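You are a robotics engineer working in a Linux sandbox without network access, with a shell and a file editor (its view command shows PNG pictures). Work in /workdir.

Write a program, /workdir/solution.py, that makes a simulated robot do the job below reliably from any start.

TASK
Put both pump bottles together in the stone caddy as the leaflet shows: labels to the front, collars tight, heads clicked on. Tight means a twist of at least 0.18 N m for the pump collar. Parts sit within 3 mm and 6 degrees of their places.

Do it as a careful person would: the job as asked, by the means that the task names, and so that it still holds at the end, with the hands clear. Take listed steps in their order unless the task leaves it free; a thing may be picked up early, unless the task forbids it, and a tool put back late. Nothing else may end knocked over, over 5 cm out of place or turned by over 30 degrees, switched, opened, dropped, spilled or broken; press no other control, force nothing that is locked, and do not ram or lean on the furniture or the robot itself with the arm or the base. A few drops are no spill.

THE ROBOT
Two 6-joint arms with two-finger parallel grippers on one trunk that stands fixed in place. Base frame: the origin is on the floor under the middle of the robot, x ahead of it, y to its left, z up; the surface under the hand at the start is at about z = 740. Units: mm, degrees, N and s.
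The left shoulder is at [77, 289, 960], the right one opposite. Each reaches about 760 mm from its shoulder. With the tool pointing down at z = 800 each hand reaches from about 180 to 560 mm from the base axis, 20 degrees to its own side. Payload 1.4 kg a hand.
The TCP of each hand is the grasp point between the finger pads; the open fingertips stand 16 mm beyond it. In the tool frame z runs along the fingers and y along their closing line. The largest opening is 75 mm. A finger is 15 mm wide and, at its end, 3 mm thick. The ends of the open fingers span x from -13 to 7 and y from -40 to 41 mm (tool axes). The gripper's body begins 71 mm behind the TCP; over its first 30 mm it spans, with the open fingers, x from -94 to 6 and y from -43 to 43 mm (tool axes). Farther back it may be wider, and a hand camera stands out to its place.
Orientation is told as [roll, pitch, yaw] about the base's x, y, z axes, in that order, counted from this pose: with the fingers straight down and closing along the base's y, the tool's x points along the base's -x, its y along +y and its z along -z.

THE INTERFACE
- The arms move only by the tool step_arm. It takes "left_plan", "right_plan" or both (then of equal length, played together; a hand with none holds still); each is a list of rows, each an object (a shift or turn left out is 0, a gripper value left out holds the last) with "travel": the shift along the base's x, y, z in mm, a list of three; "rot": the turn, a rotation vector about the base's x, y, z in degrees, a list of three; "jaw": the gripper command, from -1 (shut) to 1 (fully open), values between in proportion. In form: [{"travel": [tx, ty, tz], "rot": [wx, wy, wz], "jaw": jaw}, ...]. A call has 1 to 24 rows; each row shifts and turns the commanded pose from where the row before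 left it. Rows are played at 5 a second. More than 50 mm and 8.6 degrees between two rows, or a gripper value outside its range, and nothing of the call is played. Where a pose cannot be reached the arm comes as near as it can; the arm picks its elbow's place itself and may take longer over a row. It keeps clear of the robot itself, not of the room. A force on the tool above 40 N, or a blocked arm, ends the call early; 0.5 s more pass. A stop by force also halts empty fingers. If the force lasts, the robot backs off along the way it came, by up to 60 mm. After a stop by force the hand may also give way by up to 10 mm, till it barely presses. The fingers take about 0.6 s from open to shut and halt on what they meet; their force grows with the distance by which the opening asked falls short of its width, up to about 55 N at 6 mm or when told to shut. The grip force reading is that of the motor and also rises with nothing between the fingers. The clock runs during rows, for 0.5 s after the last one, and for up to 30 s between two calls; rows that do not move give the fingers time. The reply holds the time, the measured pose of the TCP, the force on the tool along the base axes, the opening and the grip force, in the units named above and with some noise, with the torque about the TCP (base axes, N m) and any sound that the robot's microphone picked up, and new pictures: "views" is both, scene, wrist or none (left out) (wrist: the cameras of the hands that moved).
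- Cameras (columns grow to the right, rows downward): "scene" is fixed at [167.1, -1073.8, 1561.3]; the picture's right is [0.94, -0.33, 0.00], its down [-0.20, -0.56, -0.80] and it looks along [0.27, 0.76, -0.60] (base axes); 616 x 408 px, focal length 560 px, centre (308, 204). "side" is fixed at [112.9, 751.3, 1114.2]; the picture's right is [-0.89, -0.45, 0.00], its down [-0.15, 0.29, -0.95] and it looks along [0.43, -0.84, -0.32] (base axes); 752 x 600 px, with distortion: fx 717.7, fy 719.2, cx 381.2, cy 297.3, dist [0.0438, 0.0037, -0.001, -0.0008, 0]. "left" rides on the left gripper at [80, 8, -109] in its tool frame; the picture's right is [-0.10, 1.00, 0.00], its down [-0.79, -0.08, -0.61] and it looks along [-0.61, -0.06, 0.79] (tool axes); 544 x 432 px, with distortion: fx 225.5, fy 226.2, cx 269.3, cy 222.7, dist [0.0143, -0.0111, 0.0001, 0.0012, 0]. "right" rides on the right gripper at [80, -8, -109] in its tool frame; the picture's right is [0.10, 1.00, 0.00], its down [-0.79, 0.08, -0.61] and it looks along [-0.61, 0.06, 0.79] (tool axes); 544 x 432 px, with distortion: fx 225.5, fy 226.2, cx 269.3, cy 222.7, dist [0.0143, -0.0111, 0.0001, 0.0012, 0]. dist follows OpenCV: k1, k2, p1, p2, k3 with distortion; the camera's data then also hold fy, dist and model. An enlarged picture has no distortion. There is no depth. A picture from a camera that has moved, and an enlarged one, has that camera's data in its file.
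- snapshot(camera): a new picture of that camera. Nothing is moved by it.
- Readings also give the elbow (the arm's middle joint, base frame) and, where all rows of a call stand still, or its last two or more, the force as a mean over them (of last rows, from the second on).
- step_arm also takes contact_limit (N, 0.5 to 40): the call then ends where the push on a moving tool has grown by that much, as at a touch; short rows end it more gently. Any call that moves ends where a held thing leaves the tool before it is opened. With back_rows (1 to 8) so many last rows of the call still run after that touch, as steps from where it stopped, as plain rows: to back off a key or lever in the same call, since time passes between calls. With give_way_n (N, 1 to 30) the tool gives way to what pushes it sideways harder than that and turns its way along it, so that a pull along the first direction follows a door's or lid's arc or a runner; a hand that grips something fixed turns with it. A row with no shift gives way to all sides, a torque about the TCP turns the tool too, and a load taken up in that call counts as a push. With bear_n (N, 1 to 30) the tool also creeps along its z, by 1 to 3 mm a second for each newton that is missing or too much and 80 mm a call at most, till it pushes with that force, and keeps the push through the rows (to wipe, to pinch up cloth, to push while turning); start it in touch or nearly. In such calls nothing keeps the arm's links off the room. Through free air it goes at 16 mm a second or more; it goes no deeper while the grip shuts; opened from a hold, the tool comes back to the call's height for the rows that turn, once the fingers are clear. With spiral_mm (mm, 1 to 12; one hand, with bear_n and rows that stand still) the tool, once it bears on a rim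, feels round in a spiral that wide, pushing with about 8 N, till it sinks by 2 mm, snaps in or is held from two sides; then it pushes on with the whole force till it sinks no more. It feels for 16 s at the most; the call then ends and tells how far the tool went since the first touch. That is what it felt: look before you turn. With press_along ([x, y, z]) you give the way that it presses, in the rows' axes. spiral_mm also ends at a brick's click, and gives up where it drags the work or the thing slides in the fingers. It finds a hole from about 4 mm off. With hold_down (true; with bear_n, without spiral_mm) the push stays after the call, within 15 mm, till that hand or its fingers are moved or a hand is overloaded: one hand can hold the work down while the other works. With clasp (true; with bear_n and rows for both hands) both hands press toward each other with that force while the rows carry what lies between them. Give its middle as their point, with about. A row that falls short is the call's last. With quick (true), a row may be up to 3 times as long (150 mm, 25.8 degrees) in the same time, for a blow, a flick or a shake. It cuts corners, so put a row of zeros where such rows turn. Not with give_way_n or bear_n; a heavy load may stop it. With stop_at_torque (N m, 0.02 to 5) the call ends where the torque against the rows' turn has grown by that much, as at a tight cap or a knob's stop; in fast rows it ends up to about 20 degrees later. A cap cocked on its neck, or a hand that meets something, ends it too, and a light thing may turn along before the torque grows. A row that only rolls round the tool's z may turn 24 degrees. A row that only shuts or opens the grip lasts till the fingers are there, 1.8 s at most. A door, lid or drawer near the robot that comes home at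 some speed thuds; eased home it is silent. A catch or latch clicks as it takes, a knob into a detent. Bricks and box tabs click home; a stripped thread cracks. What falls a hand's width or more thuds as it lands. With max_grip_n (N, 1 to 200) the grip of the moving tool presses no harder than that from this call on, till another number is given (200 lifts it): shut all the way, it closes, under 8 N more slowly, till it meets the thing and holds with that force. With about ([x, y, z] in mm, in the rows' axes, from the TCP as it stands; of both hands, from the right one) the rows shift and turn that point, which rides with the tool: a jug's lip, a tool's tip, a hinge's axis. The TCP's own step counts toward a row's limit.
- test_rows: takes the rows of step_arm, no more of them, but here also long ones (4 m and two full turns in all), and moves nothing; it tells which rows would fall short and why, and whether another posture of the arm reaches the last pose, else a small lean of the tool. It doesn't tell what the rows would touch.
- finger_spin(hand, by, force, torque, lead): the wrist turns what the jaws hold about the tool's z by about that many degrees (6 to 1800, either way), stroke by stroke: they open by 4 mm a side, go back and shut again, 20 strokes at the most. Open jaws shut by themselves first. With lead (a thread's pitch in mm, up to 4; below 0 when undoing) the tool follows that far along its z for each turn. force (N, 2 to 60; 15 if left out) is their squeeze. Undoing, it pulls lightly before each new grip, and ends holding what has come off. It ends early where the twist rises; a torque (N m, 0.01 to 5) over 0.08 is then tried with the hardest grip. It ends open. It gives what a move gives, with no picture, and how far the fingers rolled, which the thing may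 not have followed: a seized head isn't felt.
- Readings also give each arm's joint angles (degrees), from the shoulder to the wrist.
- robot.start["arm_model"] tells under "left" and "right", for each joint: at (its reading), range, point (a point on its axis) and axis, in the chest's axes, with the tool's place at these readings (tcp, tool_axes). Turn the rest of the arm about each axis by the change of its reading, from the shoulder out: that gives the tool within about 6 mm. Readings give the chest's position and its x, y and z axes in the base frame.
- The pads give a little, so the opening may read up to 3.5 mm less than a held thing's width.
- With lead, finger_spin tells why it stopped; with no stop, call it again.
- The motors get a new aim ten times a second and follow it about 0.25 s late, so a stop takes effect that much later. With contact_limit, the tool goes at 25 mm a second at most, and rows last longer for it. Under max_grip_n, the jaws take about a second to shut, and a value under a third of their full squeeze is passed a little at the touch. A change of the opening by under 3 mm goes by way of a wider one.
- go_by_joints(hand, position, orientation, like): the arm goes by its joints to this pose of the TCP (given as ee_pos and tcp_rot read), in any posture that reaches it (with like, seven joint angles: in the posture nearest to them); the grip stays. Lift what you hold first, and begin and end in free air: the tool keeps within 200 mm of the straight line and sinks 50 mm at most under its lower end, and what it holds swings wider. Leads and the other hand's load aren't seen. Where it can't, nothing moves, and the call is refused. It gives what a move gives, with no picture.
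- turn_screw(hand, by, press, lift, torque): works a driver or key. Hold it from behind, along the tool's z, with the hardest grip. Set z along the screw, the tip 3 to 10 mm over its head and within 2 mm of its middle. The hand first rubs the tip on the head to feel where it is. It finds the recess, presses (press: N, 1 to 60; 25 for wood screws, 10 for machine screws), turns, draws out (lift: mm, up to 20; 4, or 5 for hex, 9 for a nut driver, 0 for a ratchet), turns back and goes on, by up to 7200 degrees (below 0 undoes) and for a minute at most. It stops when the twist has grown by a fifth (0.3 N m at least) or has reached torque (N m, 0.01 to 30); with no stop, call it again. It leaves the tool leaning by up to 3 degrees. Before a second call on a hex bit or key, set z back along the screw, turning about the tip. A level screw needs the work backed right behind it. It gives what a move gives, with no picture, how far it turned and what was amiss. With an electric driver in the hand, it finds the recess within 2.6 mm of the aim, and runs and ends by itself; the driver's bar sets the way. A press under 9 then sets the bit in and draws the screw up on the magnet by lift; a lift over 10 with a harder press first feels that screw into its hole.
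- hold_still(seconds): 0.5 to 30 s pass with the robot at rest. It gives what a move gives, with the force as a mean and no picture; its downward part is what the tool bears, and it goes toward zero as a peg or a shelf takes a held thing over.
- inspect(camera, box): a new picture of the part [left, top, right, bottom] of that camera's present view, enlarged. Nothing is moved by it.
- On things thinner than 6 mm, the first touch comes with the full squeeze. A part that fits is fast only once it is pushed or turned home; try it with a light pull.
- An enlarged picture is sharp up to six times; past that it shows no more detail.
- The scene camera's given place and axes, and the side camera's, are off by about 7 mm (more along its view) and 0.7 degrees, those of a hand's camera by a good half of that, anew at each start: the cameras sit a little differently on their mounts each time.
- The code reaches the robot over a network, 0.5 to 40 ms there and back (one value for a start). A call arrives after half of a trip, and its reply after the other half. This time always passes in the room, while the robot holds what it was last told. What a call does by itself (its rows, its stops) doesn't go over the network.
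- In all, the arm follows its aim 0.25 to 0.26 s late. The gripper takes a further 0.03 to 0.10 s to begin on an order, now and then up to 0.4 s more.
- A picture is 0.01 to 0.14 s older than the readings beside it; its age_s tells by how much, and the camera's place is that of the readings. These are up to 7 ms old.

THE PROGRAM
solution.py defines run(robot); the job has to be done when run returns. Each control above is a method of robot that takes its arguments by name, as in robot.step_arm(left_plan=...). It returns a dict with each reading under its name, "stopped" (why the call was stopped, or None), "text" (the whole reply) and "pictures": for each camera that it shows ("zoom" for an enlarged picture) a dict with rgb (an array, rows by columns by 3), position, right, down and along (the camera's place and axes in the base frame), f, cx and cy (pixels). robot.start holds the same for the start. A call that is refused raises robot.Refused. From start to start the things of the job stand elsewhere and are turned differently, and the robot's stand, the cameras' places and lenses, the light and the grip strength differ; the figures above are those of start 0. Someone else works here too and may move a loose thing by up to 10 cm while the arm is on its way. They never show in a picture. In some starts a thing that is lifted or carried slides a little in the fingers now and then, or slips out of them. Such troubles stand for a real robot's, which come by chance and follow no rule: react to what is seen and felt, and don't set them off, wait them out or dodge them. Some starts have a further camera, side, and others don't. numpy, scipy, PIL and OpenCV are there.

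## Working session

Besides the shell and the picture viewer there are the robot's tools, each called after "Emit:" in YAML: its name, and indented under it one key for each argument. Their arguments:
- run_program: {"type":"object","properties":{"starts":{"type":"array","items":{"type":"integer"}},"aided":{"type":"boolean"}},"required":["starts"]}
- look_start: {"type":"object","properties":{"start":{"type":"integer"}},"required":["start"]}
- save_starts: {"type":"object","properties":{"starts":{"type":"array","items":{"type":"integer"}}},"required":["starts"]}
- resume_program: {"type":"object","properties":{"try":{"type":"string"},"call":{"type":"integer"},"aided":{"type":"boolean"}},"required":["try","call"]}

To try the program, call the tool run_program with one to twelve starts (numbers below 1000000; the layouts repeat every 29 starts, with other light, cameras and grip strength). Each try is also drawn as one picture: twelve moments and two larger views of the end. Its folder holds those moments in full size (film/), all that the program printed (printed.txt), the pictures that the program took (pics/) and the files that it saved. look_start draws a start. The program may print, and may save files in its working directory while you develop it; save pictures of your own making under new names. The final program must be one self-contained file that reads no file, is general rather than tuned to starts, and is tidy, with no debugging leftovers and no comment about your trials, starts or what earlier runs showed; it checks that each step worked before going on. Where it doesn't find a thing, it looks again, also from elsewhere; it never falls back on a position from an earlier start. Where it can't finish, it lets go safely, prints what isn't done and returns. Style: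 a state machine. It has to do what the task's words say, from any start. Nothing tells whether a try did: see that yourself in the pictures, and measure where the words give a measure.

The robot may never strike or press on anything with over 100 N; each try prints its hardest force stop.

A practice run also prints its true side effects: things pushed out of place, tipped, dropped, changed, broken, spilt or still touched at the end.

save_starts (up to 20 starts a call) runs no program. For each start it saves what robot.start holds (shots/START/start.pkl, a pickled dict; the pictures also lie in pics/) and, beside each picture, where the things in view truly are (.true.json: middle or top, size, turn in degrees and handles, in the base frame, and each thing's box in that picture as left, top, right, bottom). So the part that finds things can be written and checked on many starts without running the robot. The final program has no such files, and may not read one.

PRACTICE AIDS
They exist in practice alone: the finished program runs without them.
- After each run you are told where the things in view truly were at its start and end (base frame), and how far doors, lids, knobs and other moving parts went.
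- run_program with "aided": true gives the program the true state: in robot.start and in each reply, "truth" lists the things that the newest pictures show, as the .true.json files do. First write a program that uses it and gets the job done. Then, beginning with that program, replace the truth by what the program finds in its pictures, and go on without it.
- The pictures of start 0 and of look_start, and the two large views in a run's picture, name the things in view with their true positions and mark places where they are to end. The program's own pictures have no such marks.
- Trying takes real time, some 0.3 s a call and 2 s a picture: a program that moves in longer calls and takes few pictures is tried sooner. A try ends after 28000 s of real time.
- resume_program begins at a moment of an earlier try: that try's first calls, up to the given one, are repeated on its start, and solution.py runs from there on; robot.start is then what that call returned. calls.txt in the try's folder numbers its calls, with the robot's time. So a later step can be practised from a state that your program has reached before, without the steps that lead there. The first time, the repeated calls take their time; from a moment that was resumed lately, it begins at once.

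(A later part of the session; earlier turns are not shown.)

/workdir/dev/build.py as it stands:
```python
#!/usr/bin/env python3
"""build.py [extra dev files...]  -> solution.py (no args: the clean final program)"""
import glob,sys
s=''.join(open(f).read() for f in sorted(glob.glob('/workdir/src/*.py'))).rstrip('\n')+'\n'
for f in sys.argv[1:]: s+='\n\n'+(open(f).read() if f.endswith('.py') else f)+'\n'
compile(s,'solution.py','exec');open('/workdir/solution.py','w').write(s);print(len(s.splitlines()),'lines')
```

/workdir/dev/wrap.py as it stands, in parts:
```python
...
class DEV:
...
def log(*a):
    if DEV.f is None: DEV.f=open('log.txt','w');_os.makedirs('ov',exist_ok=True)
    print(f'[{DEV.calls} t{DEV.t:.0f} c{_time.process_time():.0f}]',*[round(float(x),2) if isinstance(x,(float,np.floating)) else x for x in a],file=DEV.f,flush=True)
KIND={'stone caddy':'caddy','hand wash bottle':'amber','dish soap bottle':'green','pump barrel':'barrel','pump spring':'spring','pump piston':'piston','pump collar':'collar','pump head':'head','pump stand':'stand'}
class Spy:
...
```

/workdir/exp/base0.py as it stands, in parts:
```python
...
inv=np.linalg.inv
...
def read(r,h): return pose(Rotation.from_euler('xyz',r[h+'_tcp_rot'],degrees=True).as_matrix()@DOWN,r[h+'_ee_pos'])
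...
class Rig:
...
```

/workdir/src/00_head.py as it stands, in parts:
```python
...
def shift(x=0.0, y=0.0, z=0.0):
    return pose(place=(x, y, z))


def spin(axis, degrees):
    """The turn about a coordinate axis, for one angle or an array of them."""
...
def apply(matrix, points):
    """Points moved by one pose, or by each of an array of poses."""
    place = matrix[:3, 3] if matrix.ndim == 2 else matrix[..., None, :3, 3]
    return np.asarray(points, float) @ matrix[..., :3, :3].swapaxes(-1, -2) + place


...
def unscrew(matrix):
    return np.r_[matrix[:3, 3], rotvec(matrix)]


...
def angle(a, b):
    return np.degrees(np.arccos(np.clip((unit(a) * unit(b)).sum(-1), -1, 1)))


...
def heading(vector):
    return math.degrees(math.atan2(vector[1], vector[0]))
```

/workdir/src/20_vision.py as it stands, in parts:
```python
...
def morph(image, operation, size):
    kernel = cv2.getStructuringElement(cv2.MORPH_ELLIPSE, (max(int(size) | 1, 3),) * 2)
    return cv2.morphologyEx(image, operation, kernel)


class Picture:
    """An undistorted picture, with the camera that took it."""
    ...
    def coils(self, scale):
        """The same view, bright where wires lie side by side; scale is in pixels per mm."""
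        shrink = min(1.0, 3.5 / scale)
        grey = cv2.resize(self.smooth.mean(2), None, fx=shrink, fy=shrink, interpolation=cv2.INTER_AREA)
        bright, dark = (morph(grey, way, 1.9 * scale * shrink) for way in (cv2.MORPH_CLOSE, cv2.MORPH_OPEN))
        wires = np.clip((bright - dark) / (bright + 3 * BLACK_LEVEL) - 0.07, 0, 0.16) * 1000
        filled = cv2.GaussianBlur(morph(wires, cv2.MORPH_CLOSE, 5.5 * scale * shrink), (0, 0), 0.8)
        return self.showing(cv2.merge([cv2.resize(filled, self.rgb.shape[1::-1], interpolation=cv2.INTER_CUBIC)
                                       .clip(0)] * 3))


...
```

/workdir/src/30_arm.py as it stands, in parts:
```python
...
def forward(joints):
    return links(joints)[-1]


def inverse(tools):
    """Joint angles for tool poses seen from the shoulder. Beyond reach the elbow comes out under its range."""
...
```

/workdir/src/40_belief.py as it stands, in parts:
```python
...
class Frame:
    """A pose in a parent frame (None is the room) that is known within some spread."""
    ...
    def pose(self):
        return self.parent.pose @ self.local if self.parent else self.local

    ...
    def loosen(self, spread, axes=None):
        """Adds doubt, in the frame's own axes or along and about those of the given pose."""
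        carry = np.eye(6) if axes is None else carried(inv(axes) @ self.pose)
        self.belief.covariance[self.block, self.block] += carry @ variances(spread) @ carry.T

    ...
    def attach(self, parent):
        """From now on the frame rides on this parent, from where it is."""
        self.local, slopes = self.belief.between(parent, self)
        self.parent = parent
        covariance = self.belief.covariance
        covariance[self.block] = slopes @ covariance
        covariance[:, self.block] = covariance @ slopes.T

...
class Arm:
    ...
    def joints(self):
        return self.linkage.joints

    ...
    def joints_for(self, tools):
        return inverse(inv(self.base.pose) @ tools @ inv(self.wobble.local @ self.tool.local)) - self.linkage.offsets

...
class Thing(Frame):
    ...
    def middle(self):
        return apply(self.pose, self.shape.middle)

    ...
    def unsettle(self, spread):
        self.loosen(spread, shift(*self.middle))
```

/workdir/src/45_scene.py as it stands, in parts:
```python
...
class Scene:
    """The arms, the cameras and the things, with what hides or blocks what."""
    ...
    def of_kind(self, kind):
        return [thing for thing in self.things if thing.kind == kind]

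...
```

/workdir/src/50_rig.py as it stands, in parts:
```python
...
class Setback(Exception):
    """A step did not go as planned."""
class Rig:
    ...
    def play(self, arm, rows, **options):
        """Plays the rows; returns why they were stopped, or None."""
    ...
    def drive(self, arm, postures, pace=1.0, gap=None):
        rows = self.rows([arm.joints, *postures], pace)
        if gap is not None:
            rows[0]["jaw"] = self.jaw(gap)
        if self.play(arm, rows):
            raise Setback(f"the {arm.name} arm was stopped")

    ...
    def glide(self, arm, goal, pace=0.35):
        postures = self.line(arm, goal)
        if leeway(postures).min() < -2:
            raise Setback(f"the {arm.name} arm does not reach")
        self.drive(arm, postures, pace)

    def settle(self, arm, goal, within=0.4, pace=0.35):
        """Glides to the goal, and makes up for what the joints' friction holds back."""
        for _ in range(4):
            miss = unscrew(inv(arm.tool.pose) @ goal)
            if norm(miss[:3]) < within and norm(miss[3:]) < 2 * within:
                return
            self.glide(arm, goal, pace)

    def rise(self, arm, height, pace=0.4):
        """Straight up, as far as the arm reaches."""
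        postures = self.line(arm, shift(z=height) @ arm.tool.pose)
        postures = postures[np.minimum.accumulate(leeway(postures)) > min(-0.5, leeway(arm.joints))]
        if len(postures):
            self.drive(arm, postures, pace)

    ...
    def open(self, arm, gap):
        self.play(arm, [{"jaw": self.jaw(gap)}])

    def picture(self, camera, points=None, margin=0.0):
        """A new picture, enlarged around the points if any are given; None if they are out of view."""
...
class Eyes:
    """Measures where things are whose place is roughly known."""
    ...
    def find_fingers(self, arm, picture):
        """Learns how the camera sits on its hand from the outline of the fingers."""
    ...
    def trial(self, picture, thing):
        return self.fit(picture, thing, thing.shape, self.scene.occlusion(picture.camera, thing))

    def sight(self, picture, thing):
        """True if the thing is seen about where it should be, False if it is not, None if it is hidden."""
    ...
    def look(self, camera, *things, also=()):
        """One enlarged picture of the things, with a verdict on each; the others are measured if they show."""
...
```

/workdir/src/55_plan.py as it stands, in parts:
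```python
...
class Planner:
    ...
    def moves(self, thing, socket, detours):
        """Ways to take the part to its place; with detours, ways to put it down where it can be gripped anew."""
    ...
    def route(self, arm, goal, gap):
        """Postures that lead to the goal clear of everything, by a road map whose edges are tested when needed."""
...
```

View /workdir/tmp/a.png

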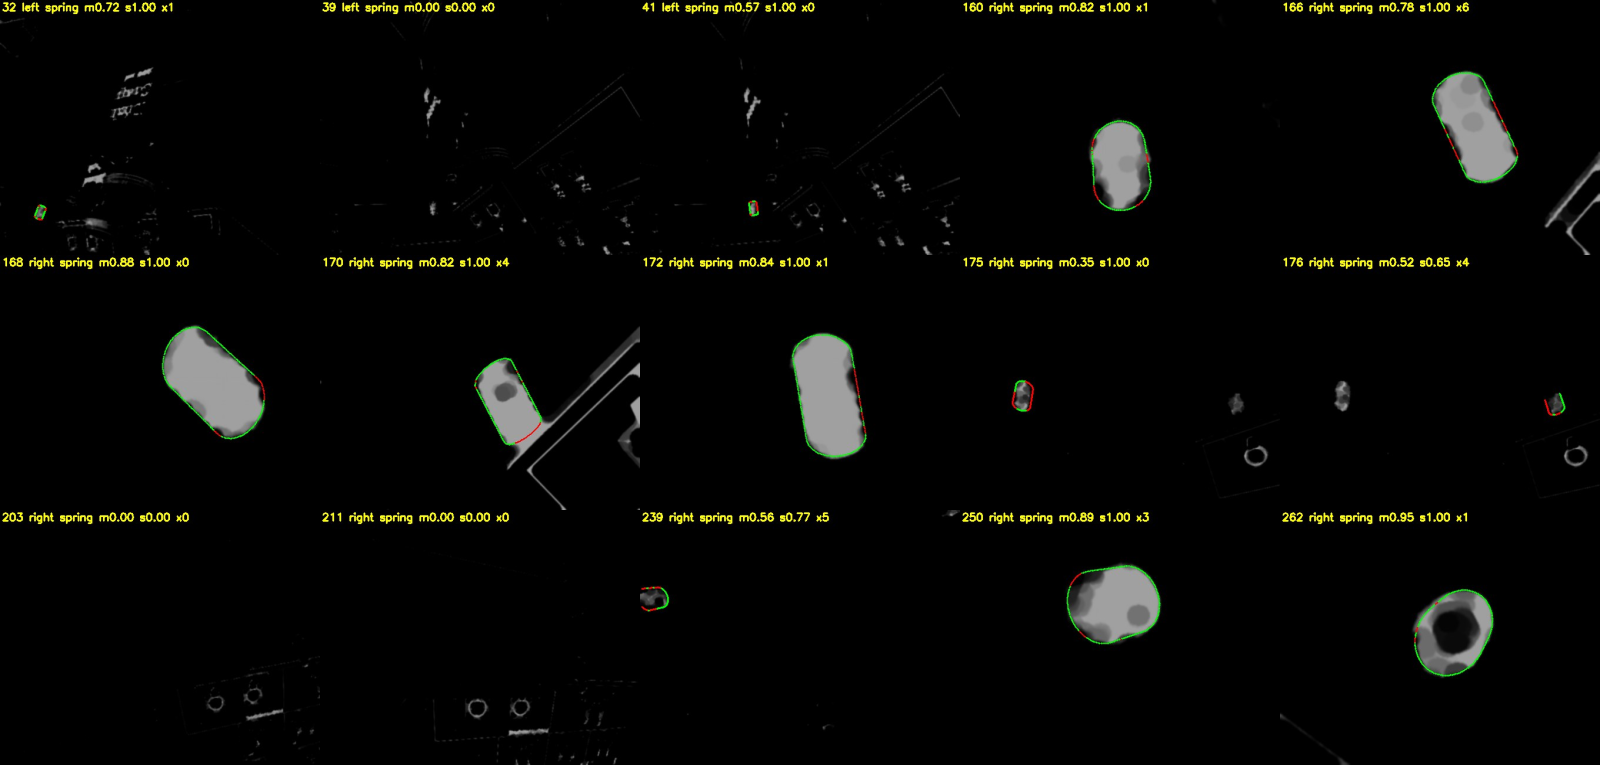

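```bash
cd /workdir
python - <<'E'
s=open('src/20_vision.py').read()
s=s.replace("morph(grey, way, 1.9 * scale * shrink)","morph(grey, way, 2 + 2 * scale * shrink)").replace("- 0.07, 0, 0.16) * 1000","- 0.06, 0, 0.15) * 1000")
open('src/20_vision.py','w').write(s)
E
cat > src/70_job.py <<'E'
# ---------------------------------------------------------------------------- the job

POCKET_FLOOR = 6.0


class Job:
    """The state machine. Each state is a method that returns the next one."""

    def __init__(self, robot):
        self.scene = Scene(robot.start)
        self.belief = self.scene.belief
        self.rig = Rig(robot, self.scene)
        self.eyes = Eyes(self.rig, self.scene)
        self.planner = Planner(self.scene)
        self.pockets = {side: Frame(self.belief, self.scene.caddy, shift(x=POCKET_X[side], z=POCKET_FLOOR), np.zeros(6))
                        for side in BOTTLES}
        self.stacks = {side: [] for side in BOTTLES}
        self.side = self.move = None

    def run(self):
        state = self.survey
        while state:
            state = state()

    def socket(self, side):
        return (self.stacks[side] or [self.pockets[side]])[0]

    def travel(self, arm, joints, gap=None):
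        other = self.scene.other(arm)
        for each, goal, width in ((other, other.rest, None), (arm, joints, gap)):
            if abs(each.joints - goal).max() > 3 or width:
                self.rig.drive(each, self.planner.route(each, goal, width or each.gap), 0.7 if each.held else 1.0, width)

    def choose(self):
        level = min(len(stack) for stack in self.stacks.values())
        if level > len(PUMP_PARTS):
            return None
        for detours in (False, True):
            options = [(move, side) for side, stack in self.stacks.items() if len(stack) == level
                       for thing in self.scene.of_kind(((side,) + PUMP_PARTS)[level]) if thing.parent is None
                       for move in self.planner.moves(thing, self.socket(side).pose, detours)]
            if options:
                self.move, self.side = min(options, key=lambda option: option[0].cost)
                if detours or self.move.cost < 6:
                    return self.approach
        raise Setback("no way")

    def approach(self):
        arm, thing, grip = self.move.arm, self.move.thing, self.move.grip
        handling = HANDLING[thing.kind]
        self.travel(arm, arm.joints_for(shift(z=HOVER) @ thing.pose @ grip), handling.width + FINGER_ROOM)
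        if not self.eyes.look(arm.camera, thing)[0]:
            raise Setback("not there")
        self.rig.glide(arm, shift(z=HOVER - 10) @ thing.pose @ grip)
        self.rig.glide(arm, thing.pose @ grip)
        self.eyes.look(arm.camera, thing)
        self.rig.settle(arm, thing.pose @ grip, 0.8)
        return self.grasp

    def grasp(self):
        arm, thing = self.move.arm, self.move.thing
        handling = HANDLING[thing.kind]
        self.rig.grip(arm, handling.force)
        if not -4.5 < arm.gap - handling.width < 2:
            raise Setback("no grip")
        arm.held = thing
        thing.attach(arm.tool)
        thing.loosen((0.7, 1.5, 0.7, 2, 3, 2), arm.tool.pose @ shift(*PAD))
        self.rig.rise(arm, HOVER)
        self.eyes.look(arm.camera, thing)
        return self.insert if self.move.final else self.set_down

    def release(self, arm, parent, spread):
        thing = arm.held
        self.rig.open(arm, HANDLING[thing.kind].width + FINGER_ROOM - 3)
        thing.attach(parent)
        thing.unsettle(spread)
        arm.held = None

    def set_down(self):
        arm, thing, goal = self.move.arm, self.move.thing, self.move.goal
        self.travel(arm, arm.joints_for(shift(z=HOVER) @ goal @ inv(thing.local)))
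        self.rig.glide(arm, shift(z=5) @ goal @ inv(thing.local))
        self.eyes.look(arm.camera, thing)
        self.rig.glide(arm, shift(z=-0.5) @ goal @ inv(thing.local), 0.1)
        self.release(arm, None, np.zeros(6))
        thing.put(None, goal, (3, 3, 0.2, 0.2, 0.2, 4))
        self.rig.rise(arm, HOVER)
        self.eyes.look(arm.camera, thing)
        return self.choose

    def insert(self):
        arm, thing = self.move.arm, self.move.thing
        handling, socket, stack = HANDLING[thing.kind], self.socket(self.side), self.stacks[self.side]
        host = {"spring": stack[1:2], "piston": stack[1:2], "collar": stack[3:4], "head": stack[3:4],
                "barrel": stack[:1]}.get(thing.kind, [self.scene.caddy])[0]
        turn = spin(Z, heading((inv(socket.pose) @ self.move.goal)[:3, X]) * (not handling.facing))

        def at(height):
            offset = np.zeros(3) if thing.kind in BOTTLES else apply(inv(socket.pose) @ host.pose, [0, 0, host.blocks[-1].top])
            return socket.pose @ shift(*offset[:2], height) @ turn @ inv(thing.local)

        self.travel(arm, arm.joints_for(at(handling.clear + 18)))
        self.eyes.look(arm.camera, host, thing, also=stack[:1])
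        self.rig.glide(arm, at(handling.clear + 5))
        if thing.kind == "barrel":
            self.rig.glide(arm, at(55))
        for camera in [arm.camera] + self.scene.fixed_cameras:
            self.eyes.look(camera, host, thing)
        self.rig.settle(arm, at(55 if thing.kind == "barrel" else handling.clear + 3), 0.4)
        self.rig.glide(arm, at(handling.release), 0.08)
        self.eyes.look(arm.camera, host, thing)
        self.release(arm, socket, np.zeros(6))
        thing.put(socket, shift(z=handling.seat) @ turn, (0.7, 0.7, 3, 1, 1, 2))
        self.rig.rise(arm, HOVER)
        for camera in [arm.camera] + self.scene.fixed_cameras:
            self.eyes.look(camera, host, thing)
        stack.append(thing)
        return self.choose


def run(robot):
    Job(robot).run()
E
cat > dev/aid.py <<'E'
def lying_barrel(middle,turn):
    T=spin(Z,turn)@spin(X,84)
    low=apply(T,SHAPES['barrel'].points)[:,2].min();m=apply(T,SHAPES['barrel'].middle)
    return shift(middle[0]-m[0],middle[1]-m[1],TABLE-low)@T
def _survey(self):
    sc,ey,rig=self.scene,self.eyes,self.rig;st=rig.robot.start
    for a in sc.arms: ey.find_fingers(a,Picture(a.camera,st['pictures'][a.name]))
    tr={(t['name'],tuple(t['centre'])):t for t in st['truth']}
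    for a in sc.arms:
        rig.drive(a,[a.rest])
    for c in sc.fixed_cameras:
        rig.picture(c);tr.update({(t['name'],tuple(t['centre'])):t for t in DEV.truth})
    for t in tr.values():
        k=KIND.get(t['name'])
        if k:
            if any(x.known and norm(x.middle-t['centre'])<15 for x in sc.of_kind(k)): continue
            th=[x for x in sc.of_kind(k) if not x.known][0];T=shift(*t['centre'][:2],740)@spin(Z,t['yaw'])
            if k=='head': T=T@shift(y=10.5)
            if k=='barrel': T=lying_barrel(t['centre'],0)
            th.put(None,T,(2,2,.2,.2,.2,0 if k in PUMP_PARTS[:4] else 2));th.known=True
        elif 'leaflet' in t['name']:
            log(t);sc.barriers.append((shift(*t['centre'])@spin(Z,t['yaw'])@spin(X,-36),[Block(210,8,0,-165,165)]))
    for c in sc.fixed_cameras:
        for th in sc.things[:4]: ey.look(c,th)
    for th in sc.of_kind('barrel'):
        m=th.middle;best=[]
        for c in sc.fixed_cameras:
            p=rig.picture(c,m+np.array([[-1,-1,-1],[1,1.5,1]]),70)
            if p is None: continue
            DEV.pics=False
            for turn in range(0,360,15):
                th.put(None,lying_barrel(m,turn),(3,3,.4,.4,.4,7));best.append((ey.trial(p,th).match,turn,p))
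            DEV.pics=True
        _,turn,p=max(best,key=lambda b:b[0]);th.put(None,lying_barrel(m,turn),(3,3,.4,.4,.4,7));ey.sight(p,th)
    for a in sc.arms:
        b=heading(sc.caddy.middle-SHOULDER[a.name]);self.travel(a,np.array([b,15,90,70,0,0]));ey.look(a.camera,sc.caddy)
    return self.choose
Job.survey=_survey
E
cat > dev/trace.py <<'E'
def _traced(name):
    f=getattr(Job,name)
    def g(self,*a):
        log('==',name)
        r=f(self,*a)
        if name=='choose' and r:
            m=self.move;log('MOVE',m.thing.kind,self.side,m.arm.name,'cost',m.cost,'final',m.final,'lean',angle(m.grip[:3,2],-UP)*np.sign(-m.grip[2,0]),'pick',m.arm.joints_for(m.thing.pose@m.grip),'put',m.arm.joints_for(m.goal@m.grip))
        if name=='insert': t=self.move.thing;log('SEAT',t.kind,unscrew(t.local),'tilt',angle(t.local[:3,2],UP))
        return r
    setattr(Job,name,g)
for _n in 'survey choose approach grasp set_down insert'.split(): _traced(_n)
def run(robot):
    import traceback
    job=Job(Spy(robot))
    try: job.run()
    except Exception: log(traceback.format_exc());print(traceback.format_exc()[-300:])
E
python dev/build.py dev/wrap.py dev/aid.py dev/trace.py
```

```text
1395 lines
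```

Emit:
run_program:
  starts: [0]
  aided: true

```text
start 0: the program ran to its end; ended at 56 s after 64 calls; force stops 0; side effects: none; picture: runs/007_start0/film.png
truly, at the start (base frame, mm): stone caddy middle [503.0, -45.0, 756.0], turned -111.0 degrees; hand wash bottle middle [620.0, 161.0, 794.0], turned -94.0 degrees; pump barrel middle [330.0, -395.0, 751.0], turned -19.0 degrees; pump spring middle [547.0, -380.0, 753.0], turned 36.0 degrees; pump piston middle [497.0, -222.0, 764.0], turned 51.0 degrees; dish soap bottle middle [575.0, 246.0, 794.0], turned -108.0 degrees; pump barrel middle [344.0, -174.0, 752.0], turned 158.0 degrees; pump spring middle [696.0, -201.0, 753.0], turned -99.0 degrees; pump piston middle [694.0, -71.0, 764.0], turned 157.0 degrees; pump collar middle [323.0, 46.0, 755.0], turned -71.0 degrees; pump head middle [487.0, 177.0, 752.0], turned 162.0 degrees; pump collar middle [380.0, 134.0, 755.0], turned -58.0 degrees; pump head middle [388.0, 331.0, 752.0], turned -85.0 degrees; pump stand middle [572.0, -265.0, 778.0], turned -90.0 degrees
truly, at the end (base frame, mm): stone caddy middle [503.0, -45.0, 756.0], turned -111.0 degrees; hand wash bottle middle [522.0, 4.0, 802.0], turned -111.0 degrees; pump barrel middle [330.0, -395.0, 751.0], turned -19.0 degrees; pump spring middle [547.0, -380.0, 753.0], turned 36.0 degrees; pump piston middle [497.0, -222.0, 764.0], turned 51.0 degrees; dish soap bottle middle [484.0, -94.0, 802.0], turned -112.0 degrees; pump barrel middle [344.0, -174.0, 752.0], turned 158.0 degrees; pump spring middle [696.0, -201.0, 753.0], turned -99.0 degrees; pump piston middle [694.0, -71.0, 764.0], turned 157.0 degrees; pump collar middle [323.0, 46.0, 755.0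], turned -71.0 degrees; pump head middle [487.0, 177.0, 752.0], turned 162.0 degrees; pump collar middle [380.0, 134.0, 755.0], turned -58.0 degrees; pump head middle [388.0, 331.0, 752.0], turned -85.0 degrees; pump stand middle [572.0, -265.0, 778.0], turned -90.0 degrees; leaflet middle [870.0, -63.0, 873.0], turned -93.0 degrees
~~~~~~~~~~~~~~^^^^^^^^^^^^^^^^^^^^^^^^^^^^^^^^^
  File "solution.py", line 900, in glide
    self.drive(arm, postures, pace)
    ~~~~~~~~~~^^^^^^^^^^^^^^^^^^^^^
  File "solution.py", line 886, in drive
    raise Setback(f"the {arm.name} arm was stopped")
<run_path>.Setback: the left arm was stopped
```

```bash
cd /workdir; cut -c1-250 runs/007_start0/log.txt | head -150 | grep -v "^ " | awk 'NR<6||NR>32'
```

```text
[0 t0 c0] == survey
[0 t0 c0]   fit 1 left fingers m0.86 s0.58 x4 step [ 6.3 -2.1  0.7  0.3 -0.2 -0. ] scale 1.6
[0 t0 c0]   fit 2 right fingers m0.89 s0.56 x1 step [ 1.4 -1.2  1.1 -0.1 -0.4  0.1] scale 1.6
[1 t3 c0]     left 11 rows [-79.1 399.3  29.8]  -> [236.2 508.9 996.4] F [-1.3 -1.7 -1.2] T [0.04, 0.02, 0.04] gap 75.1 0.1  left joints allow a turn about the tool's z of: [120.0, -120.0]
[2 t5 c1]     right 10 rows [ -57.8 -351.   -14.2]  -> [ 235.7 -508.5  996.2] F [ 2.3 -2.4  1.7] T [0.03, 0.01, 0.04] gap 75.1 0.1  right joints allow a turn about the tool's z of: [120.0, -120.0]
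[22 t23 c3]   fit 109 left amber m0.94 s1.00 x2 step [ 0.4  5.6  3.6  0.4 -0.2 -0.3] scale 2.5
[22 t23 c3]        amber at [620.5 161.6 794. ] tilt 0.1 yaw -94.3 TRUE d=[0.5 0.6 0. ] tilt 0 yaw -94.0
[23 t24 c3]     left 2 rows [ 6.  -0.1 -7.3]  -> [618.  166.4 876.3] F [11.6 -2.4  0.2] T [0.06, 0.05, 0.03] gap 47.7 0.0  left joints allow a turn about the tool's z of: [120.0, -120.0]
[24 t25 c3]     left 3 rows [ -0.5   0.2 -28.7]  -> [617.7 166.6 849.2] F [-1.8  0.7  0.4] T [-0.02, 0.04, 0.03] gap 47.7 0.2  left joints allow a turn about the tool's z of: [120.0, -120.0]
[25 t25 c3]   fit 110 left amber m0.96 s0.99 x1 step [ 0.4  0.7  0.3  0.1 -0.1  0.1] scale 3.0
[25 t25 c3]        amber at [620.6 161.6 794. ] tilt 0.1 yaw -94.2 TRUE d=[0.6 0.6 0. ] tilt 0 yaw -94.0
[26 t26 c3]     left 1 rows [ 0.3 -0.6 -0.9]  -> [617.8 165.9 847.3] F [-3.7  1.4  0.2] T [0.04, 0.04, -0.01] gap 47.7 0.1  left joints allow a turn about the tool's z of: [120.0, -120.0]
[26 t26 c3] == grasp
[27 t27 c3]     left 1 rows [0 0 0] {'max_grip_n': 30} -> [619.8 164.9 848.2] F [-1.1  0.5  0.1] T [-0.02, -0.08, -0.02] gap 31.5 25.9  left joints allow a turn about the tool's z of: [120.0, -120.0]
[28 t28 c3]     left 4 rows [-0.1 -0.1 40. ]  -> [618.  165.4 885.9] F [-7.7  2.2 -2.4] T [-0.01, -0.01, -0.01] gap 31.5 26.5  left joints allow a turn about the tool's z of: [120.0, -120.0]
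[29 t28 c3]   fit 111 left amber m0.96 s0.86 x1 step [ 1.3  0.6  0.6  0.3 -0.1  0.8] scale 2.9
[29 t28 c3]        amber at [618.4 161.3 832. ] tilt 0.3 yaw -93.6 TRUE d=[0.4 0.3 0. ] tilt 1 yaw -94.0
[29 t28 c3] == insert
[30 t31 c3]     left 8 rows [ -96.8 -156.8   11.2]  -> [520.7   8.5 896.7] F [ 8.5 -6.4  0.5] T [0.01, 0.08, 0.0] gap 31.5 26.0  left joints allow a turn about the tool's z of: [120.0, -110.0]
[31 t31 c3]   fit 112 left caddy m1.00 s0.68 x3 step [-0.5  0.7  3.   0.  -0.4  0.1] scale 1.9
[31 t31 c3]        caddy at [502.9 -45.5 757.9] tilt 0.0 yaw -111.0 TRUE d=[-0.1 -0.5  1.9] tilt 0 yaw -111.0
[31 t31 c3]   fit 113 left amber m0.80 s0.88 x0 step [-0.1 -0.2  0.1 -0.2  0.1  0.1] scale 2.5
[31 t31 c3]        amber at [520.1   2.6 841.7] tilt 0.3 yaw -111.0 TRUE d=[ 0.1 -0.4  1.7] tilt 1 yaw -111.0
[32 t32 c3]     left 2 rows [  1.1   0.5 -10.8]  -> [520.7   8.8 887. ] F [ 7.7 -4.7 -0.2] T [-0.01, 0.09, -0.01] gap 31.5 26.3  left joints allow a turn about the tool's z of: [120.0, -110.0]
[33 t32 c4]   fit 114 left caddy m1.00 s0.70 x4 step [-0.3 -1.1  0.2 -0.1 -0.  -0.2] scale 2.0
[33 t32 c4]        caddy at [502.9 -45.4 757.9] tilt 0.0 yaw -111.0 TRUE d=[-0.1 -0.4  1.9] tilt 0 yaw -111.0
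[33 t32 c4]   fit 115 left amber m0.81 s0.87 x0 step [-0.1 -0.1 -0.  -0.1  0.1  0.1] scale 2.5
[33 t32 c4]        amber at [520.9   3.3 832. ] tilt 0.4 yaw -110.8 TRUE d=[-0.1 -0.7  1. ] tilt 1 yaw -111.0
[34 t32 c4]   fit 116 scene caddy m0.44 s0.49 x0 step [ 0.1 -0.  -0.  -0.1 -0.1  0.1] scale 1.7
[34 t32 c4]   fit 117 scene amber m0.68 s0.84 x2 step [-2.4 -1.1 -0.5 -0.4  0.   0. ] scale 1.7
[34 t32 c4]        amber at [520.5   3.8 832.7] tilt 0.5 yaw -110.9 TRUE d=[-0.5 -0.2  1.7] tilt 1 yaw -111.0
[35 t32 c4]   fit 118 side caddy m0.73 s0.85 x5 step [-1.9 -3.1 -1.5 -0.   0.1 -0.2] scale 2.8
[35 t32 c4]        caddy at [502.8 -45.  757.8] tilt 0.1 yaw -110.9 TRUE d=[-0.2  0.   1.8] tilt 0 yaw -111.0
[35 t32 c4]   fit 119 side amber m0.75 s0.81 x1 step [ 1.1  1.7 -0.7 -0.1 -0.3 -0. ] scale 3.0
[35 t32 c4]        amber at [520.8   4.2 832.4] tilt 0.5 yaw -110.9 TRUE d=[-0.2  0.2  1.4] tilt 1 yaw -111.0
[36 t33 c4]     left 1 rows [ 0.5 -0.1 -3.6]  -> [521.2   9.1 882.8] F [ 3.4 -2.9  0. ] T [0.0, 0.03, -0.02] gap 31.5 26.3  left joints allow a turn about the tool's z of: [120.0, -110.0]
[37 t33 c4]     left 1 rows [-0.3  0.1  0.4]  -> [521.2   9.2 882.7] F [ 3.5 -2.5 -0.7] T [0.04, -0.01, 0.01] gap 31.5 26.6  left joints allow a turn about the tool's z of: [120.0, -120.0]
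[38 t34 c4]     left 1 rows [-0.3  0.   0.5]  -> [520.8   9.4 883. ] F [ 3.8 -2.3 -0.2] T [-0.01, 0.03, -0.02] gap 31.5 25.9  left joints allow a turn about the tool's z of: [120.0, -120.0]
[39 t36 c4]     left 9 rows [  0.   -0.4 -28.8]  -> [521.3   8.6 856.8] F [-0.8 -0.9  1.9] T [0.06, 0.05, 0.03] gap 31.5 25.7  left joints allow a turn about the tool's z of: [120.0, -120.0]
[40 t36 c4]   fit 120 left caddy m1.00 s0.78 x2 step [-0.  -1.   0.  -0.2 -0.2 -0.1] scale 2.1
[40 t36 c4]        caddy at [502.7 -44.9 757.8] tilt 0.2 yaw -111.0 TRUE d=[-0.3  0.1  1.8] tilt 0 yaw -111.0
[40 t36 c4]   fit 121 left amber m0.86 s0.52 x0 step [ 0.   0.1 -0.2 -0.   0.   0. ] scale 2.5
[40 t36 c4]        amber at [522.3   3.3 802.6] tilt 0.1 yaw -110.8 TRUE d=[ 0.3 -0.7  0.6] tilt 0 yaw -111.0
[41 t37 c4]     left 1 rows [0 0 0]  -> [522.2   8.3 856.6] F [-3.6  1.7  0.6] T [0.02, -0.03, 0.02] gap 44.8 0.0  left joints allow a turn about the tool's z of: [120.0, -120.0]
[42 t39 c4]     left 4 rows [ 0.3  0.  39.9]  -> [522.5   8.5 894. ] F [ 0.1 -0.6 -1.8] T [0.0, 0.01, 0.02] gap 44.8 0.1  left joints allow a turn about the tool's z of: [120.0, -120.0]
[43 t39 c4]   fit 122 left caddy m0.99 s0.69 x2 step [ 0.3 -0.   1.1 -0.1 -0.3 -0.2] scale 2.0
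[43 t39 c4]        caddy at [502.7 -44.9 757.8] tilt 0.2 yaw -111.0 TRUE d=[-0.3  0.1  1.8] tilt 0 yaw -111.0
[43 t39 c4]   fit 123 left amber m0.75 s0.65 x1 step [-0.1  0.1  3.  -0.2 -0.1 -0.4] scale 2.3
[43 t39 c4]        amber at [521.8   3.8 802.7] tilt 0.3 yaw -111.4 TRUE d=[-0.2 -0.2  0.7] tilt 0 yaw -111.0
[44 t39 c4]   fit 124 scene caddy m0.47 s0.48 x0 step [ 0.8  0.2  0.4  0.  -0.1 -0.1] scale 1.8
[44 t39 c4]   fit 125 scene amber m0.71 s0.56 x0 step [-2.  -0.6 -1.3 -0.3  0.   0.1] scale 1.8
[44 t39 c4]        amber at [521.7   3.9 802.7] tilt 0.5 yaw -111.3 TRUE d=[-0.3 -0.1  0.7] tilt 0 yaw -111.0
[45 t39 c4]   fit 126 side caddy m0.67 s0.85 x1 step [-1.2 -1.5  0.5  0.1 -0.1  0.1] scale 3.2
[45 t39 c4]        caddy at [502.7 -44.8 757.8] tilt 0.2 yaw -111.0 TRUE d=[-0.3  0.2  1.8] tilt 0 yaw -111.0
[45 t39 c4]   fit 127 side amber m0.78 s0.66 x0 step [-0.1  0.2 -0.1  0.1  0.   0.1] scale 3.3
[45 t39 c4]        amber at [521.7   3.9 802.7] tilt 0.4 yaw -111.3 TRUE d=[-0.3 -0.1  0.7] tilt 0 yaw -111.0
[45 t39 c4] SEAT amber [-0.2 -0.1  2.9 -0.3  0.  -0.3] tilt 0.3
[45 t39 c4] == choose
[45 t39 c4] MOVE green green left cost 1.94 final True lean 37.5 pick [-4.1 36.4 92.4 14.9  4.7  0.1] put [-45.3  53.   60.1  35.5 -17.4 -31.7]
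[45 t39 c4] == approach
[46 t41 c4]     left 7 rows [ 47.8 241.4  -6.7]  -> [570.  249.5 889. ] F [ 3.9 -0.1  0.4] T [-0.01, 0.01, 0.05] gap 47.7 0.1  left joints allow a turn about the tool's z of: [120.0, -120.0]
[47 t41 c4]   fit 128 left green m0.95 s0.84 x3 step [ 1.2  2.  -0.2  0.1  0.2 -0. ] scale 3.2
[47 t41 c4]        green at [575.6 246.4 794. ] tilt 0.1 yaw -108.1 TRUE d=[ 0.6  0.4 -0. ] tilt 0 yaw -108.0
[48 t42 c4]     left 2 rows [  1.4  -1.5 -11.8]  -> [571.1 247.4 879. ] F [0.3 0.2 1.3] T [0.02, 0.01, 0.01] gap 47.7 0.1  left joints allow a turn about the tool's z of: [120.0, -120.0]
[49 t43 c4]     left 4 rows [ -0.3   1.  -32.1]  -> [571.7 248.7 847.1] F [1.  0.  2.9] T [-0.02, 0.05, 0.02] gap 47.7 0.0  left joints allow a turn about the tool's z of: [120.0, -120.0]
[50 t43 c4]   fit 129 left green m0.91 s1.00 x3 step [-1.   0.4 -1.  -0.1  0.2 -0.1] scale 3.0
[50 t43 c4]        green at [575.6 246.4 794. ] tilt 0.1 yaw -108.1 TRUE d=[ 0.6  0.4 -0. ] tilt 0 yaw -108.0
[50 t43 c4] == grasp
[51 t44 c4]     left 1 rows [0 0 0] {'max_grip_n': 30} -> [572.3 248.4 846.4] F [-2.5  1.1 -0.2] T [0.03, -0.04, 0.01] gap 32.0 26.7  left joints allow a turn about the tool's z of: [120.0, -120.0]
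[52 t46 c4]     left 4 rows [ 0.2  0.1 39.9]  -> [570.3 249.4 883.6] F [-0.2 -0.1 -2.4] T [0.02, -0.02, -0.02] gap 32.0 25.8  left joints allow a turn about the tool's z of: [120.0, -120.0]
[53 t46 c4]   fit 130 left green m0.91 s0.86 x1 step [0.4 1.2 0.4 0.1 0.1 0.5] scale 2.8
[53 t46 c4]        green at [573.5 246.9 831.5] tilt 0.2 yaw -107.6 TRUE d=[0.5 0.9 1.5] tilt 1 yaw -107.0
[53 t46 c4] == insert
[54 t50 c4]     left 18 rows [ -86.  -337.4   13. ]  -> [486.2 -87.6 899.3] F [ 1.  -0.5 -0.9] T [-0.04, -0.02, -0.05] gap 32.0 26.7  left joints allow a turn about the tool's z of: [150.0, -80.0]
[55 t50 c4]   fit 131 left caddy m1.00 s0.26 x1 step [ 1.7 -0.8  1.2 -0.  -0.1  0. ] scale 2.1
[55 t50 c4]        caddy at [502.8 -44.7 757.8] tilt 0.2 yaw -110.9 TRUE d=[-0.2  0.3  1.8] tilt 0 yaw -111.0
[55 t50 c4]   fit 132 left green m0.61 s0.86 x0 step [ 0.1 -0.1 -0.1 -0.4 -0.1 -0.1] scale 2.4
[55 t50 c4]        green at [487.3 -92.4 845.8] tilt 0.2 yaw -111.5 TRUE d=[ 0.3 -0.4  1.8] tilt 1 yaw -111.0
[56 t51 c4]     left 2 rows [ -3.1  -0.9 -14.8]  -> [482.  -88.1 882.4] F [ 4.3 -5.   0.6] T [-0.01, 0.05, -0.05] gap 32.0 26.5  left joints allow a turn about the tool's z of: [150.0, -80.0]
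[57 t51 c4]   fit 133 left caddy m1.00 s0.30 x2 step [ 1.1 -0.9  1.1  0.  -0.1  0. ] scale 1.9
[57 t51 c4]        caddy at [502.8 -44.7 757.8] tilt 0.2 yaw -110.9 TRUE d=[-0.2  0.3  1.8] tilt 0 yaw -111.0
[57 t51 c4]   fit 134 left green m0.53 s0.85 x0 step [ 0.1  0.  -0.2 -0.2 -0.1 -0.1] scale 2.3
[58 t51 c4]   fit 135 scene caddy m0.52 s0.47 x0 step [ 0.6  0.2  0.3  0.1 -0.1 -0.2] scale 2.3
[58 t51 c4]   fit 136 scene green m0.16 s0.80 x1 step [-0.8 -0.8 -0.3  0.2  0.   0. ] scale 2.5
[59 t51 c4]   fit 137 side caddy m0.76 s0.71 x0 step [-0.8 -1.   0.4  0.1 -0.1  0.1] scale 2.9
[59 t51 c4]        caddy at [502.8 -44.7 757.8] tilt 0.2 yaw -110.9 TRUE d=[-0.2  0.3  1.8] tilt 0 yaw -111.0
[59 t51 c4]   fit 138 side green m0.64 s0.77 x2 step [ 2.8  3.1 -0.7 -0.2 -0.1  0.2] scale 2.9
[59 t51 c4]        green at [483.5 -92.2 828.8] tilt 0.6 yaw -110.6 TRUE d=[ 0.5 -0.2  1.8] tilt 1 yaw -110.0
[60 t52 c4]     left 1 rows [ 0.5 -0.8  0.2]  -> [482.2 -89.1 881.9] F [ 3.7 -3.3 -0.8] T [-0.02, 0.03, -0.05] gap 32.0 26.4  left joints allow a turn about the tool's z of: [150.0, -80.0]
[61 t53 c4]     left 1 rows [-0.2  0.4  0.3]  -> [482.2 -89.1 881.8] F [ 3.6 -3.3 -0.2] T [-0.05, 0.01, -0.02] gap 32.0 26.4  left joints allow a turn about the tool's z of: [150.0, -80.0]
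[62 t53 c4]     left 1 rows [-0.2  0.4  0.4]  -> [482.5 -88.4 883.7] F [ 6.2 -7.   0.4] T [0.04, 0.03, 0.02] gap 32.0 26.2  left joints allow a turn about the tool's z of: [150.0, -80.0]
[63 t54 c4]     left 1 rows [-0.5 -0.3 -1.5]  -> [482.  -88.3 883.2] F [-3.6  5.5 -2.4] T [-0.04, -0.03, -0.01] gap 32.0 25.5  left joints allow a turn about the tool's z of: [150.0, -80.0]
[64 t56 c4]     left 10 rows [ -0.2  -0.6 -30. ]  -> [485.3 -88.7 867.1] F [-5.1  5.3 -0.4] T [-0.02, -0.02, -0.07] gap 0.0 4.1 STOP stopped in row 9 (left hand): the held thing left the tool; the commanded pose is now the measured one left joints al
[64 t56 c4] Traceback (most recent call last):
<run_path>.Setback: the left arm was stopped
```

View /workdir/runs/007_start0/film.png

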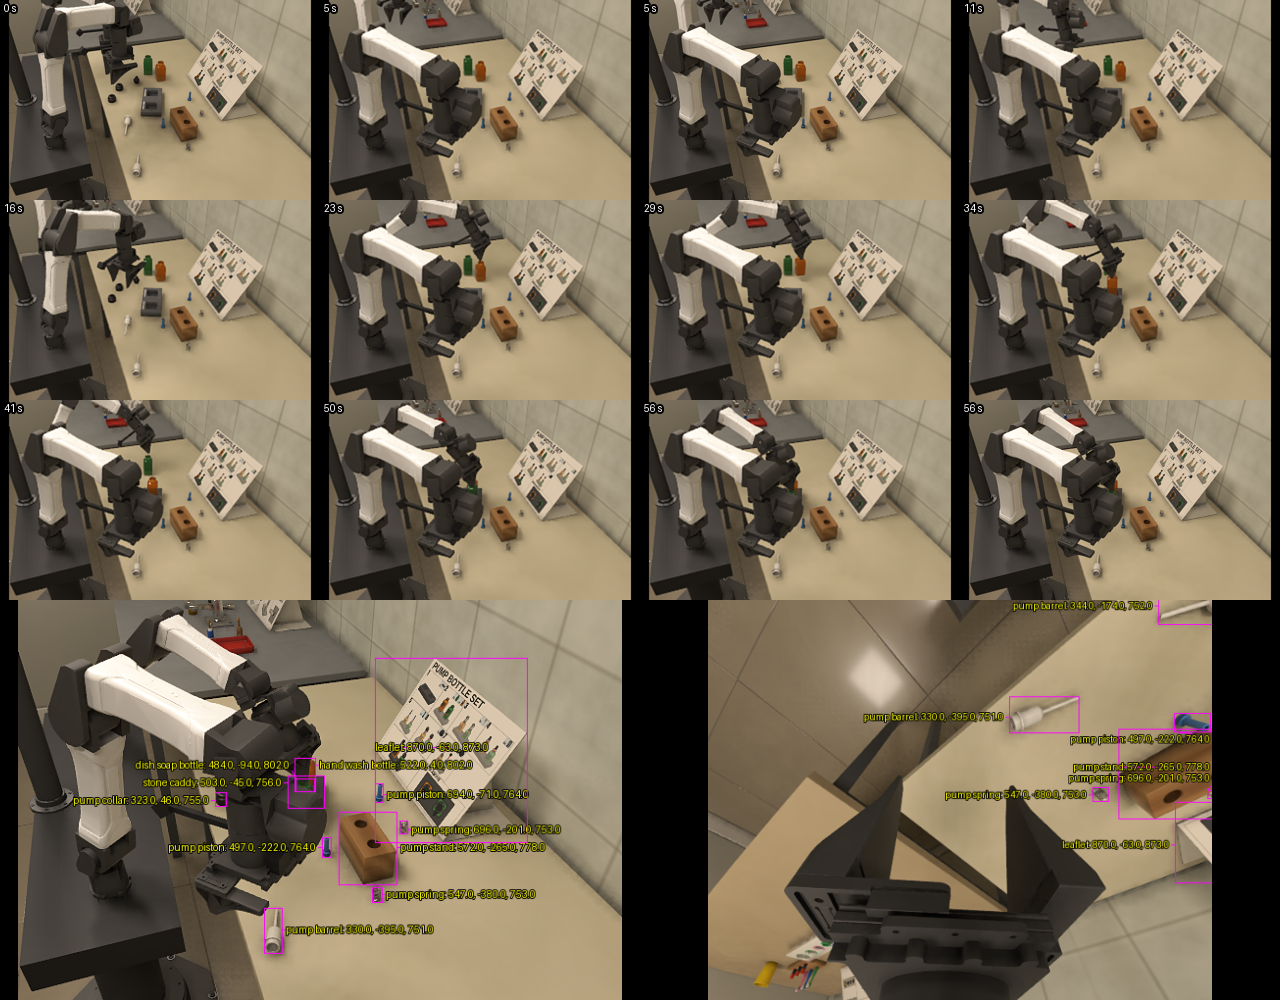

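```bash
cd /workdir; cat > exp/e4.py <<'E'
def run(robot):
    import pickle
    sc=Scene(robot.start);rig=Rig(robot,sc);rng=np.random.default_rng(1);out=[]
    for a in sc.arms:
        cmd=[forward(a.joints)]
        def go(q,pace,tag):
            rows=rig.rows([inverse(cmd[0]),q],pace) if q is not None else [{}]*3
            rig.play(a,rows)
            if q is not None: cmd[0]=forward(q)
            out.append((a.name,tag,inverse(cmd[0]),a.joints.copy(),rig.reply[a.name+'_joint angles'],rig.reply[a.name+'_contact_force']+rig.reply[a.name+'_ft_torque']))
        q0=np.array([0,25,80,45,0,0.]);go(q0,1,'go')
        for k in range(4):
            q=q0+rng.uniform(-1,1,6)*[10,6,8,10,20,30];go(q,(1,.3)[k%2],'big')
            if k<2: go(None,0,'wait');go(None,0,'wait')
        for s in(1,-1,1):
            for k in range(7): q=q+s*np.array([.06,.06,.08,.25,.25,.3]);go(q,.3,'creep')
        for k in range(6):
            q=q+rng.uniform(-1,1,6)*[1,1,1,3,3,3];go(q,.3,'mid')
    pickle.dump(out,open('log.pkl','wb'))
E
python dev/build.py exp/e4.py
```

```text
1308 lines
```

Emit:
run_program:
  starts: [0,5,9]
  aided: true

```text
start 0: the program ran to its end; ended at 76 s after 72 calls; force stops 0; side effects: none; picture: runs/008_start0/film.png
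truly, at the start (base frame, mm): stone caddy middle [503.0, -45.0, 756.0], turned -111.0 degrees; hand wash bottle middle [620.0, 161.0, 794.0], turned -94.0 degrees; pump barrel middle [330.0, -395.0, 751.0], turned -19.0 degrees; pump spring middle [547.0, -380.0, 753.0], turned 36.0 degrees; pump piston middle [497.0, -222.0, 764.0], turned 51.0 degrees; dish soap bottle middle [575.0, 246.0, 794.0], turned -108.0 degrees; pump barrel middle [344.0, -174.0, 752.0], turned 158.0 degrees; pump spring middle [696.0, -201.0, 753.0], turned -99.0 degrees; pump piston middle [694.0, -71.0, 764.0], turned 157.0 degrees; pump collar middle [323.0, 46.0, 755.0], turned -71.0 degrees; pump head middle [487.0, 177.0, 752.0], turned 162.0 degrees; pump collar middle [380.0, 134.0, 755.0], turned -58.0 degrees; pump head middle [388.0, 331.0, 752.0], turned -85.0 degrees; pump stand middle [572.0, -265.0, 778.0], turned -90.0 degrees
truly, at the end (base frame, mm): stone caddy middle [503.0, -45.0, 756.0], turned -111.0 degrees; hand wash bottle middle [620.0, 161.0, 794.0], turned -94.0 degrees; pump barrel middle [330.0, -395.0, 751.0], turned -19.0 degrees; pump spring middle [547.0, -380.0, 753.0], turned 36.0 degrees; pump piston middle [497.0, -222.0, 764.0], turned 51.0 degrees; dish soap bottle middle [575.0, 246.0, 794.0], turned -108.0 degrees; pump barrel middle [344.0, -174.0, 752.0], turned 158.0 degrees; pump spring middle [696.0, -201.0, 753.0], turned -99.0 degrees; pump piston middle [694.0, -71.0, 764.0], turned 157.0 degrees; pump collar middle [323.0, 46.0, 755.0], turned -71.0 degrees; pump head middle [487.0, 177.0, 752.0], turned 162.0 degrees; pump collar middle [380.0, 134.0, 755.0], turned -58.0 degrees; pump head middle [388.0, 331.0, 752.0], turned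 -85.0 degrees; pump stand middle [572.0, -265.0, 778.0], turned -90.0 degrees; leaflet middle [870.0, -63.0, 873.0], turned -93.0 degrees

start 5: the program ran to its end; ended at 76 s after 72 calls; force stops 0; side effects: none; picture: runs/008_start5/film.png
truly, at the start (base frame, mm): stone caddy middle [550.0, -92.0, 756.0], turned -70.0 degrees; hand wash bottle middle [492.0, 79.0, 794.0], turned 7.0 degrees; pump barrel middle [608.0, -444.0, 752.0], turned 49.0 degrees; pump spring middle [481.0, -345.0, 753.0], turned 129.0 degrees; pump piston middle [408.0, -219.0, 764.0], turned -96.0 degrees; dish soap bottle middle [668.0, 198.0, 794.0], turned 111.0 degrees; pump barrel middle [407.0, -159.0, 752.0], turned 117.0 degrees; pump spring middle [662.0, -137.0, 753.0], turned 104.0 degrees; pump piston middle [365.0, -402.0, 764.0], turned 44.0 degrees; pump collar middle [381.0, -43.0, 755.0], turned 155.0 degrees; pump head middle [494.0, 185.0, 752.0], turned -60.0 degrees; pump collar middle [412.0, 124.0, 755.0], turned 112.0 degrees; pump head middle [447.0, 315.0, 752.0], turned -112.0 degrees; pump stand middle [622.0, -315.0, 778.0], turned -90.0 degrees
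truly, at the end (base frame, mm): stone caddy middle [550.0, -92.0, 756.0], turned -70.0 degrees; hand wash bottle middle [492.0, 79.0, 794.0], turned 7.0 degrees; pump barrel middle [608.0, -444.0, 752.0], turned 49.0 degrees; pump spring middle [481.0, -345.0, 753.0], turned 129.0 degrees; pump piston middle [408.0, -219.0, 764.0], turned -96.0 degrees; dish soap bottle middle [668.0, 198.0, 794.0], turned 111.0 degrees; pump barrel middle [407.0, -159.0, 752.0], turned 117.0 degrees; pump spring middle [662.0, -137.0, 753.0], turned 104.0 degrees; pump piston middle [365.0, -402.0, 764.0], turned 44.0 degrees; pump collar middle [381.0, -43.0, 755.0], turned 155.0 degrees; pump head middle [494.0, 185.0, 752.0], turned -60.0 degrees; pump collar middle [412.0, 124.0, 755.0], turned 112.0 degrees; pump head middle [447.0, 315.0, 752.0], turned -112.0 degrees; pump stand middle [622.0, -315.0, 778.0], turned -90.0 degrees; leaflet middle [850.0, -156.0, 873.0], turned -93.0 degrees

start 9: the program ran to its end; ended at 78 s after 72 calls; force stops 0; side effects: none; picture: runs/008_start9/film.png
truly, at the start (base frame, mm): stone caddy middle [514.0, -137.0, 756.0], turned -94.0 degrees; hand wash bottle middle [650.0, 68.0, 794.0], turned -49.0 degrees; pump barrel middle [505.0, -426.0, 752.0], turned -121.0 degrees; pump spring middle [363.0, -125.0, 753.0], turned 5.0 degrees; pump piston middle [628.0, -188.0, 764.0], turned -141.0 degrees; dish soap bottle middle [555.0, 156.0, 794.0], turned -70.0 degrees; pump barrel middle [369.0, -391.0, 751.0], turned 18.0 degrees; pump spring middle [599.0, -109.0, 753.0], turned -177.0 degrees; pump piston middle [412.0, -158.0, 764.0], turned -42.0 degrees; pump collar middle [401.0, 7.0, 755.0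], turned -54.0 degrees; pump head middle [474.0, 189.0, 752.0], turned -157.0 degrees; pump collar middle [440.0, 105.0, 755.0], turned -50.0 degrees; pump head middle [579.0, 287.0, 752.0], turned -84.0 degrees; pump stand middle [622.0, -365.0, 778.0], turned -90.0 degrees
truly, at the end (base frame, mm): stone caddy middle [514.0, -137.0, 756.0], turned -94.0 degrees; hand wash bottle middle [650.0, 68.0, 794.0], turned -49.0 degrees; pump barrel middle [505.0, -426.0, 752.0], turned -121.0 degrees; pump spring middle [363.0, -125.0, 753.0], turned 5.0 degrees; pump piston middle [628.0, -188.0, 764.0], turned -141.0 degrees; dish soap bottle middle [555.0, 156.0, 794.0], turned -70.0 degrees; pump barrel middle [369.0, -391.0, 751.0], turned 18.0 degrees; pump spring middle [599.0, -109.0, 753.0], turned -177.0 degrees; pump piston middle [412.0, -158.0, 764.0], turned -42.0 degrees; pump collar middle [401.0, 7.0, 755.0], turned -54.0 degrees; pump head middle [474.0, 189.0, 752.0], turned -157.0 degrees; pump collar middle [440.0, 105.0, 755.0], turned -50.0 degrees; pump head middle [579.0, 287.0, 752.0], turned -84.0 degrees; pump stand middle [622.0, -365.0, 778.0], turned -90.0 degrees; leaflet middle [830.0, -130.0, 873.0], turned -95.0 degrees
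```

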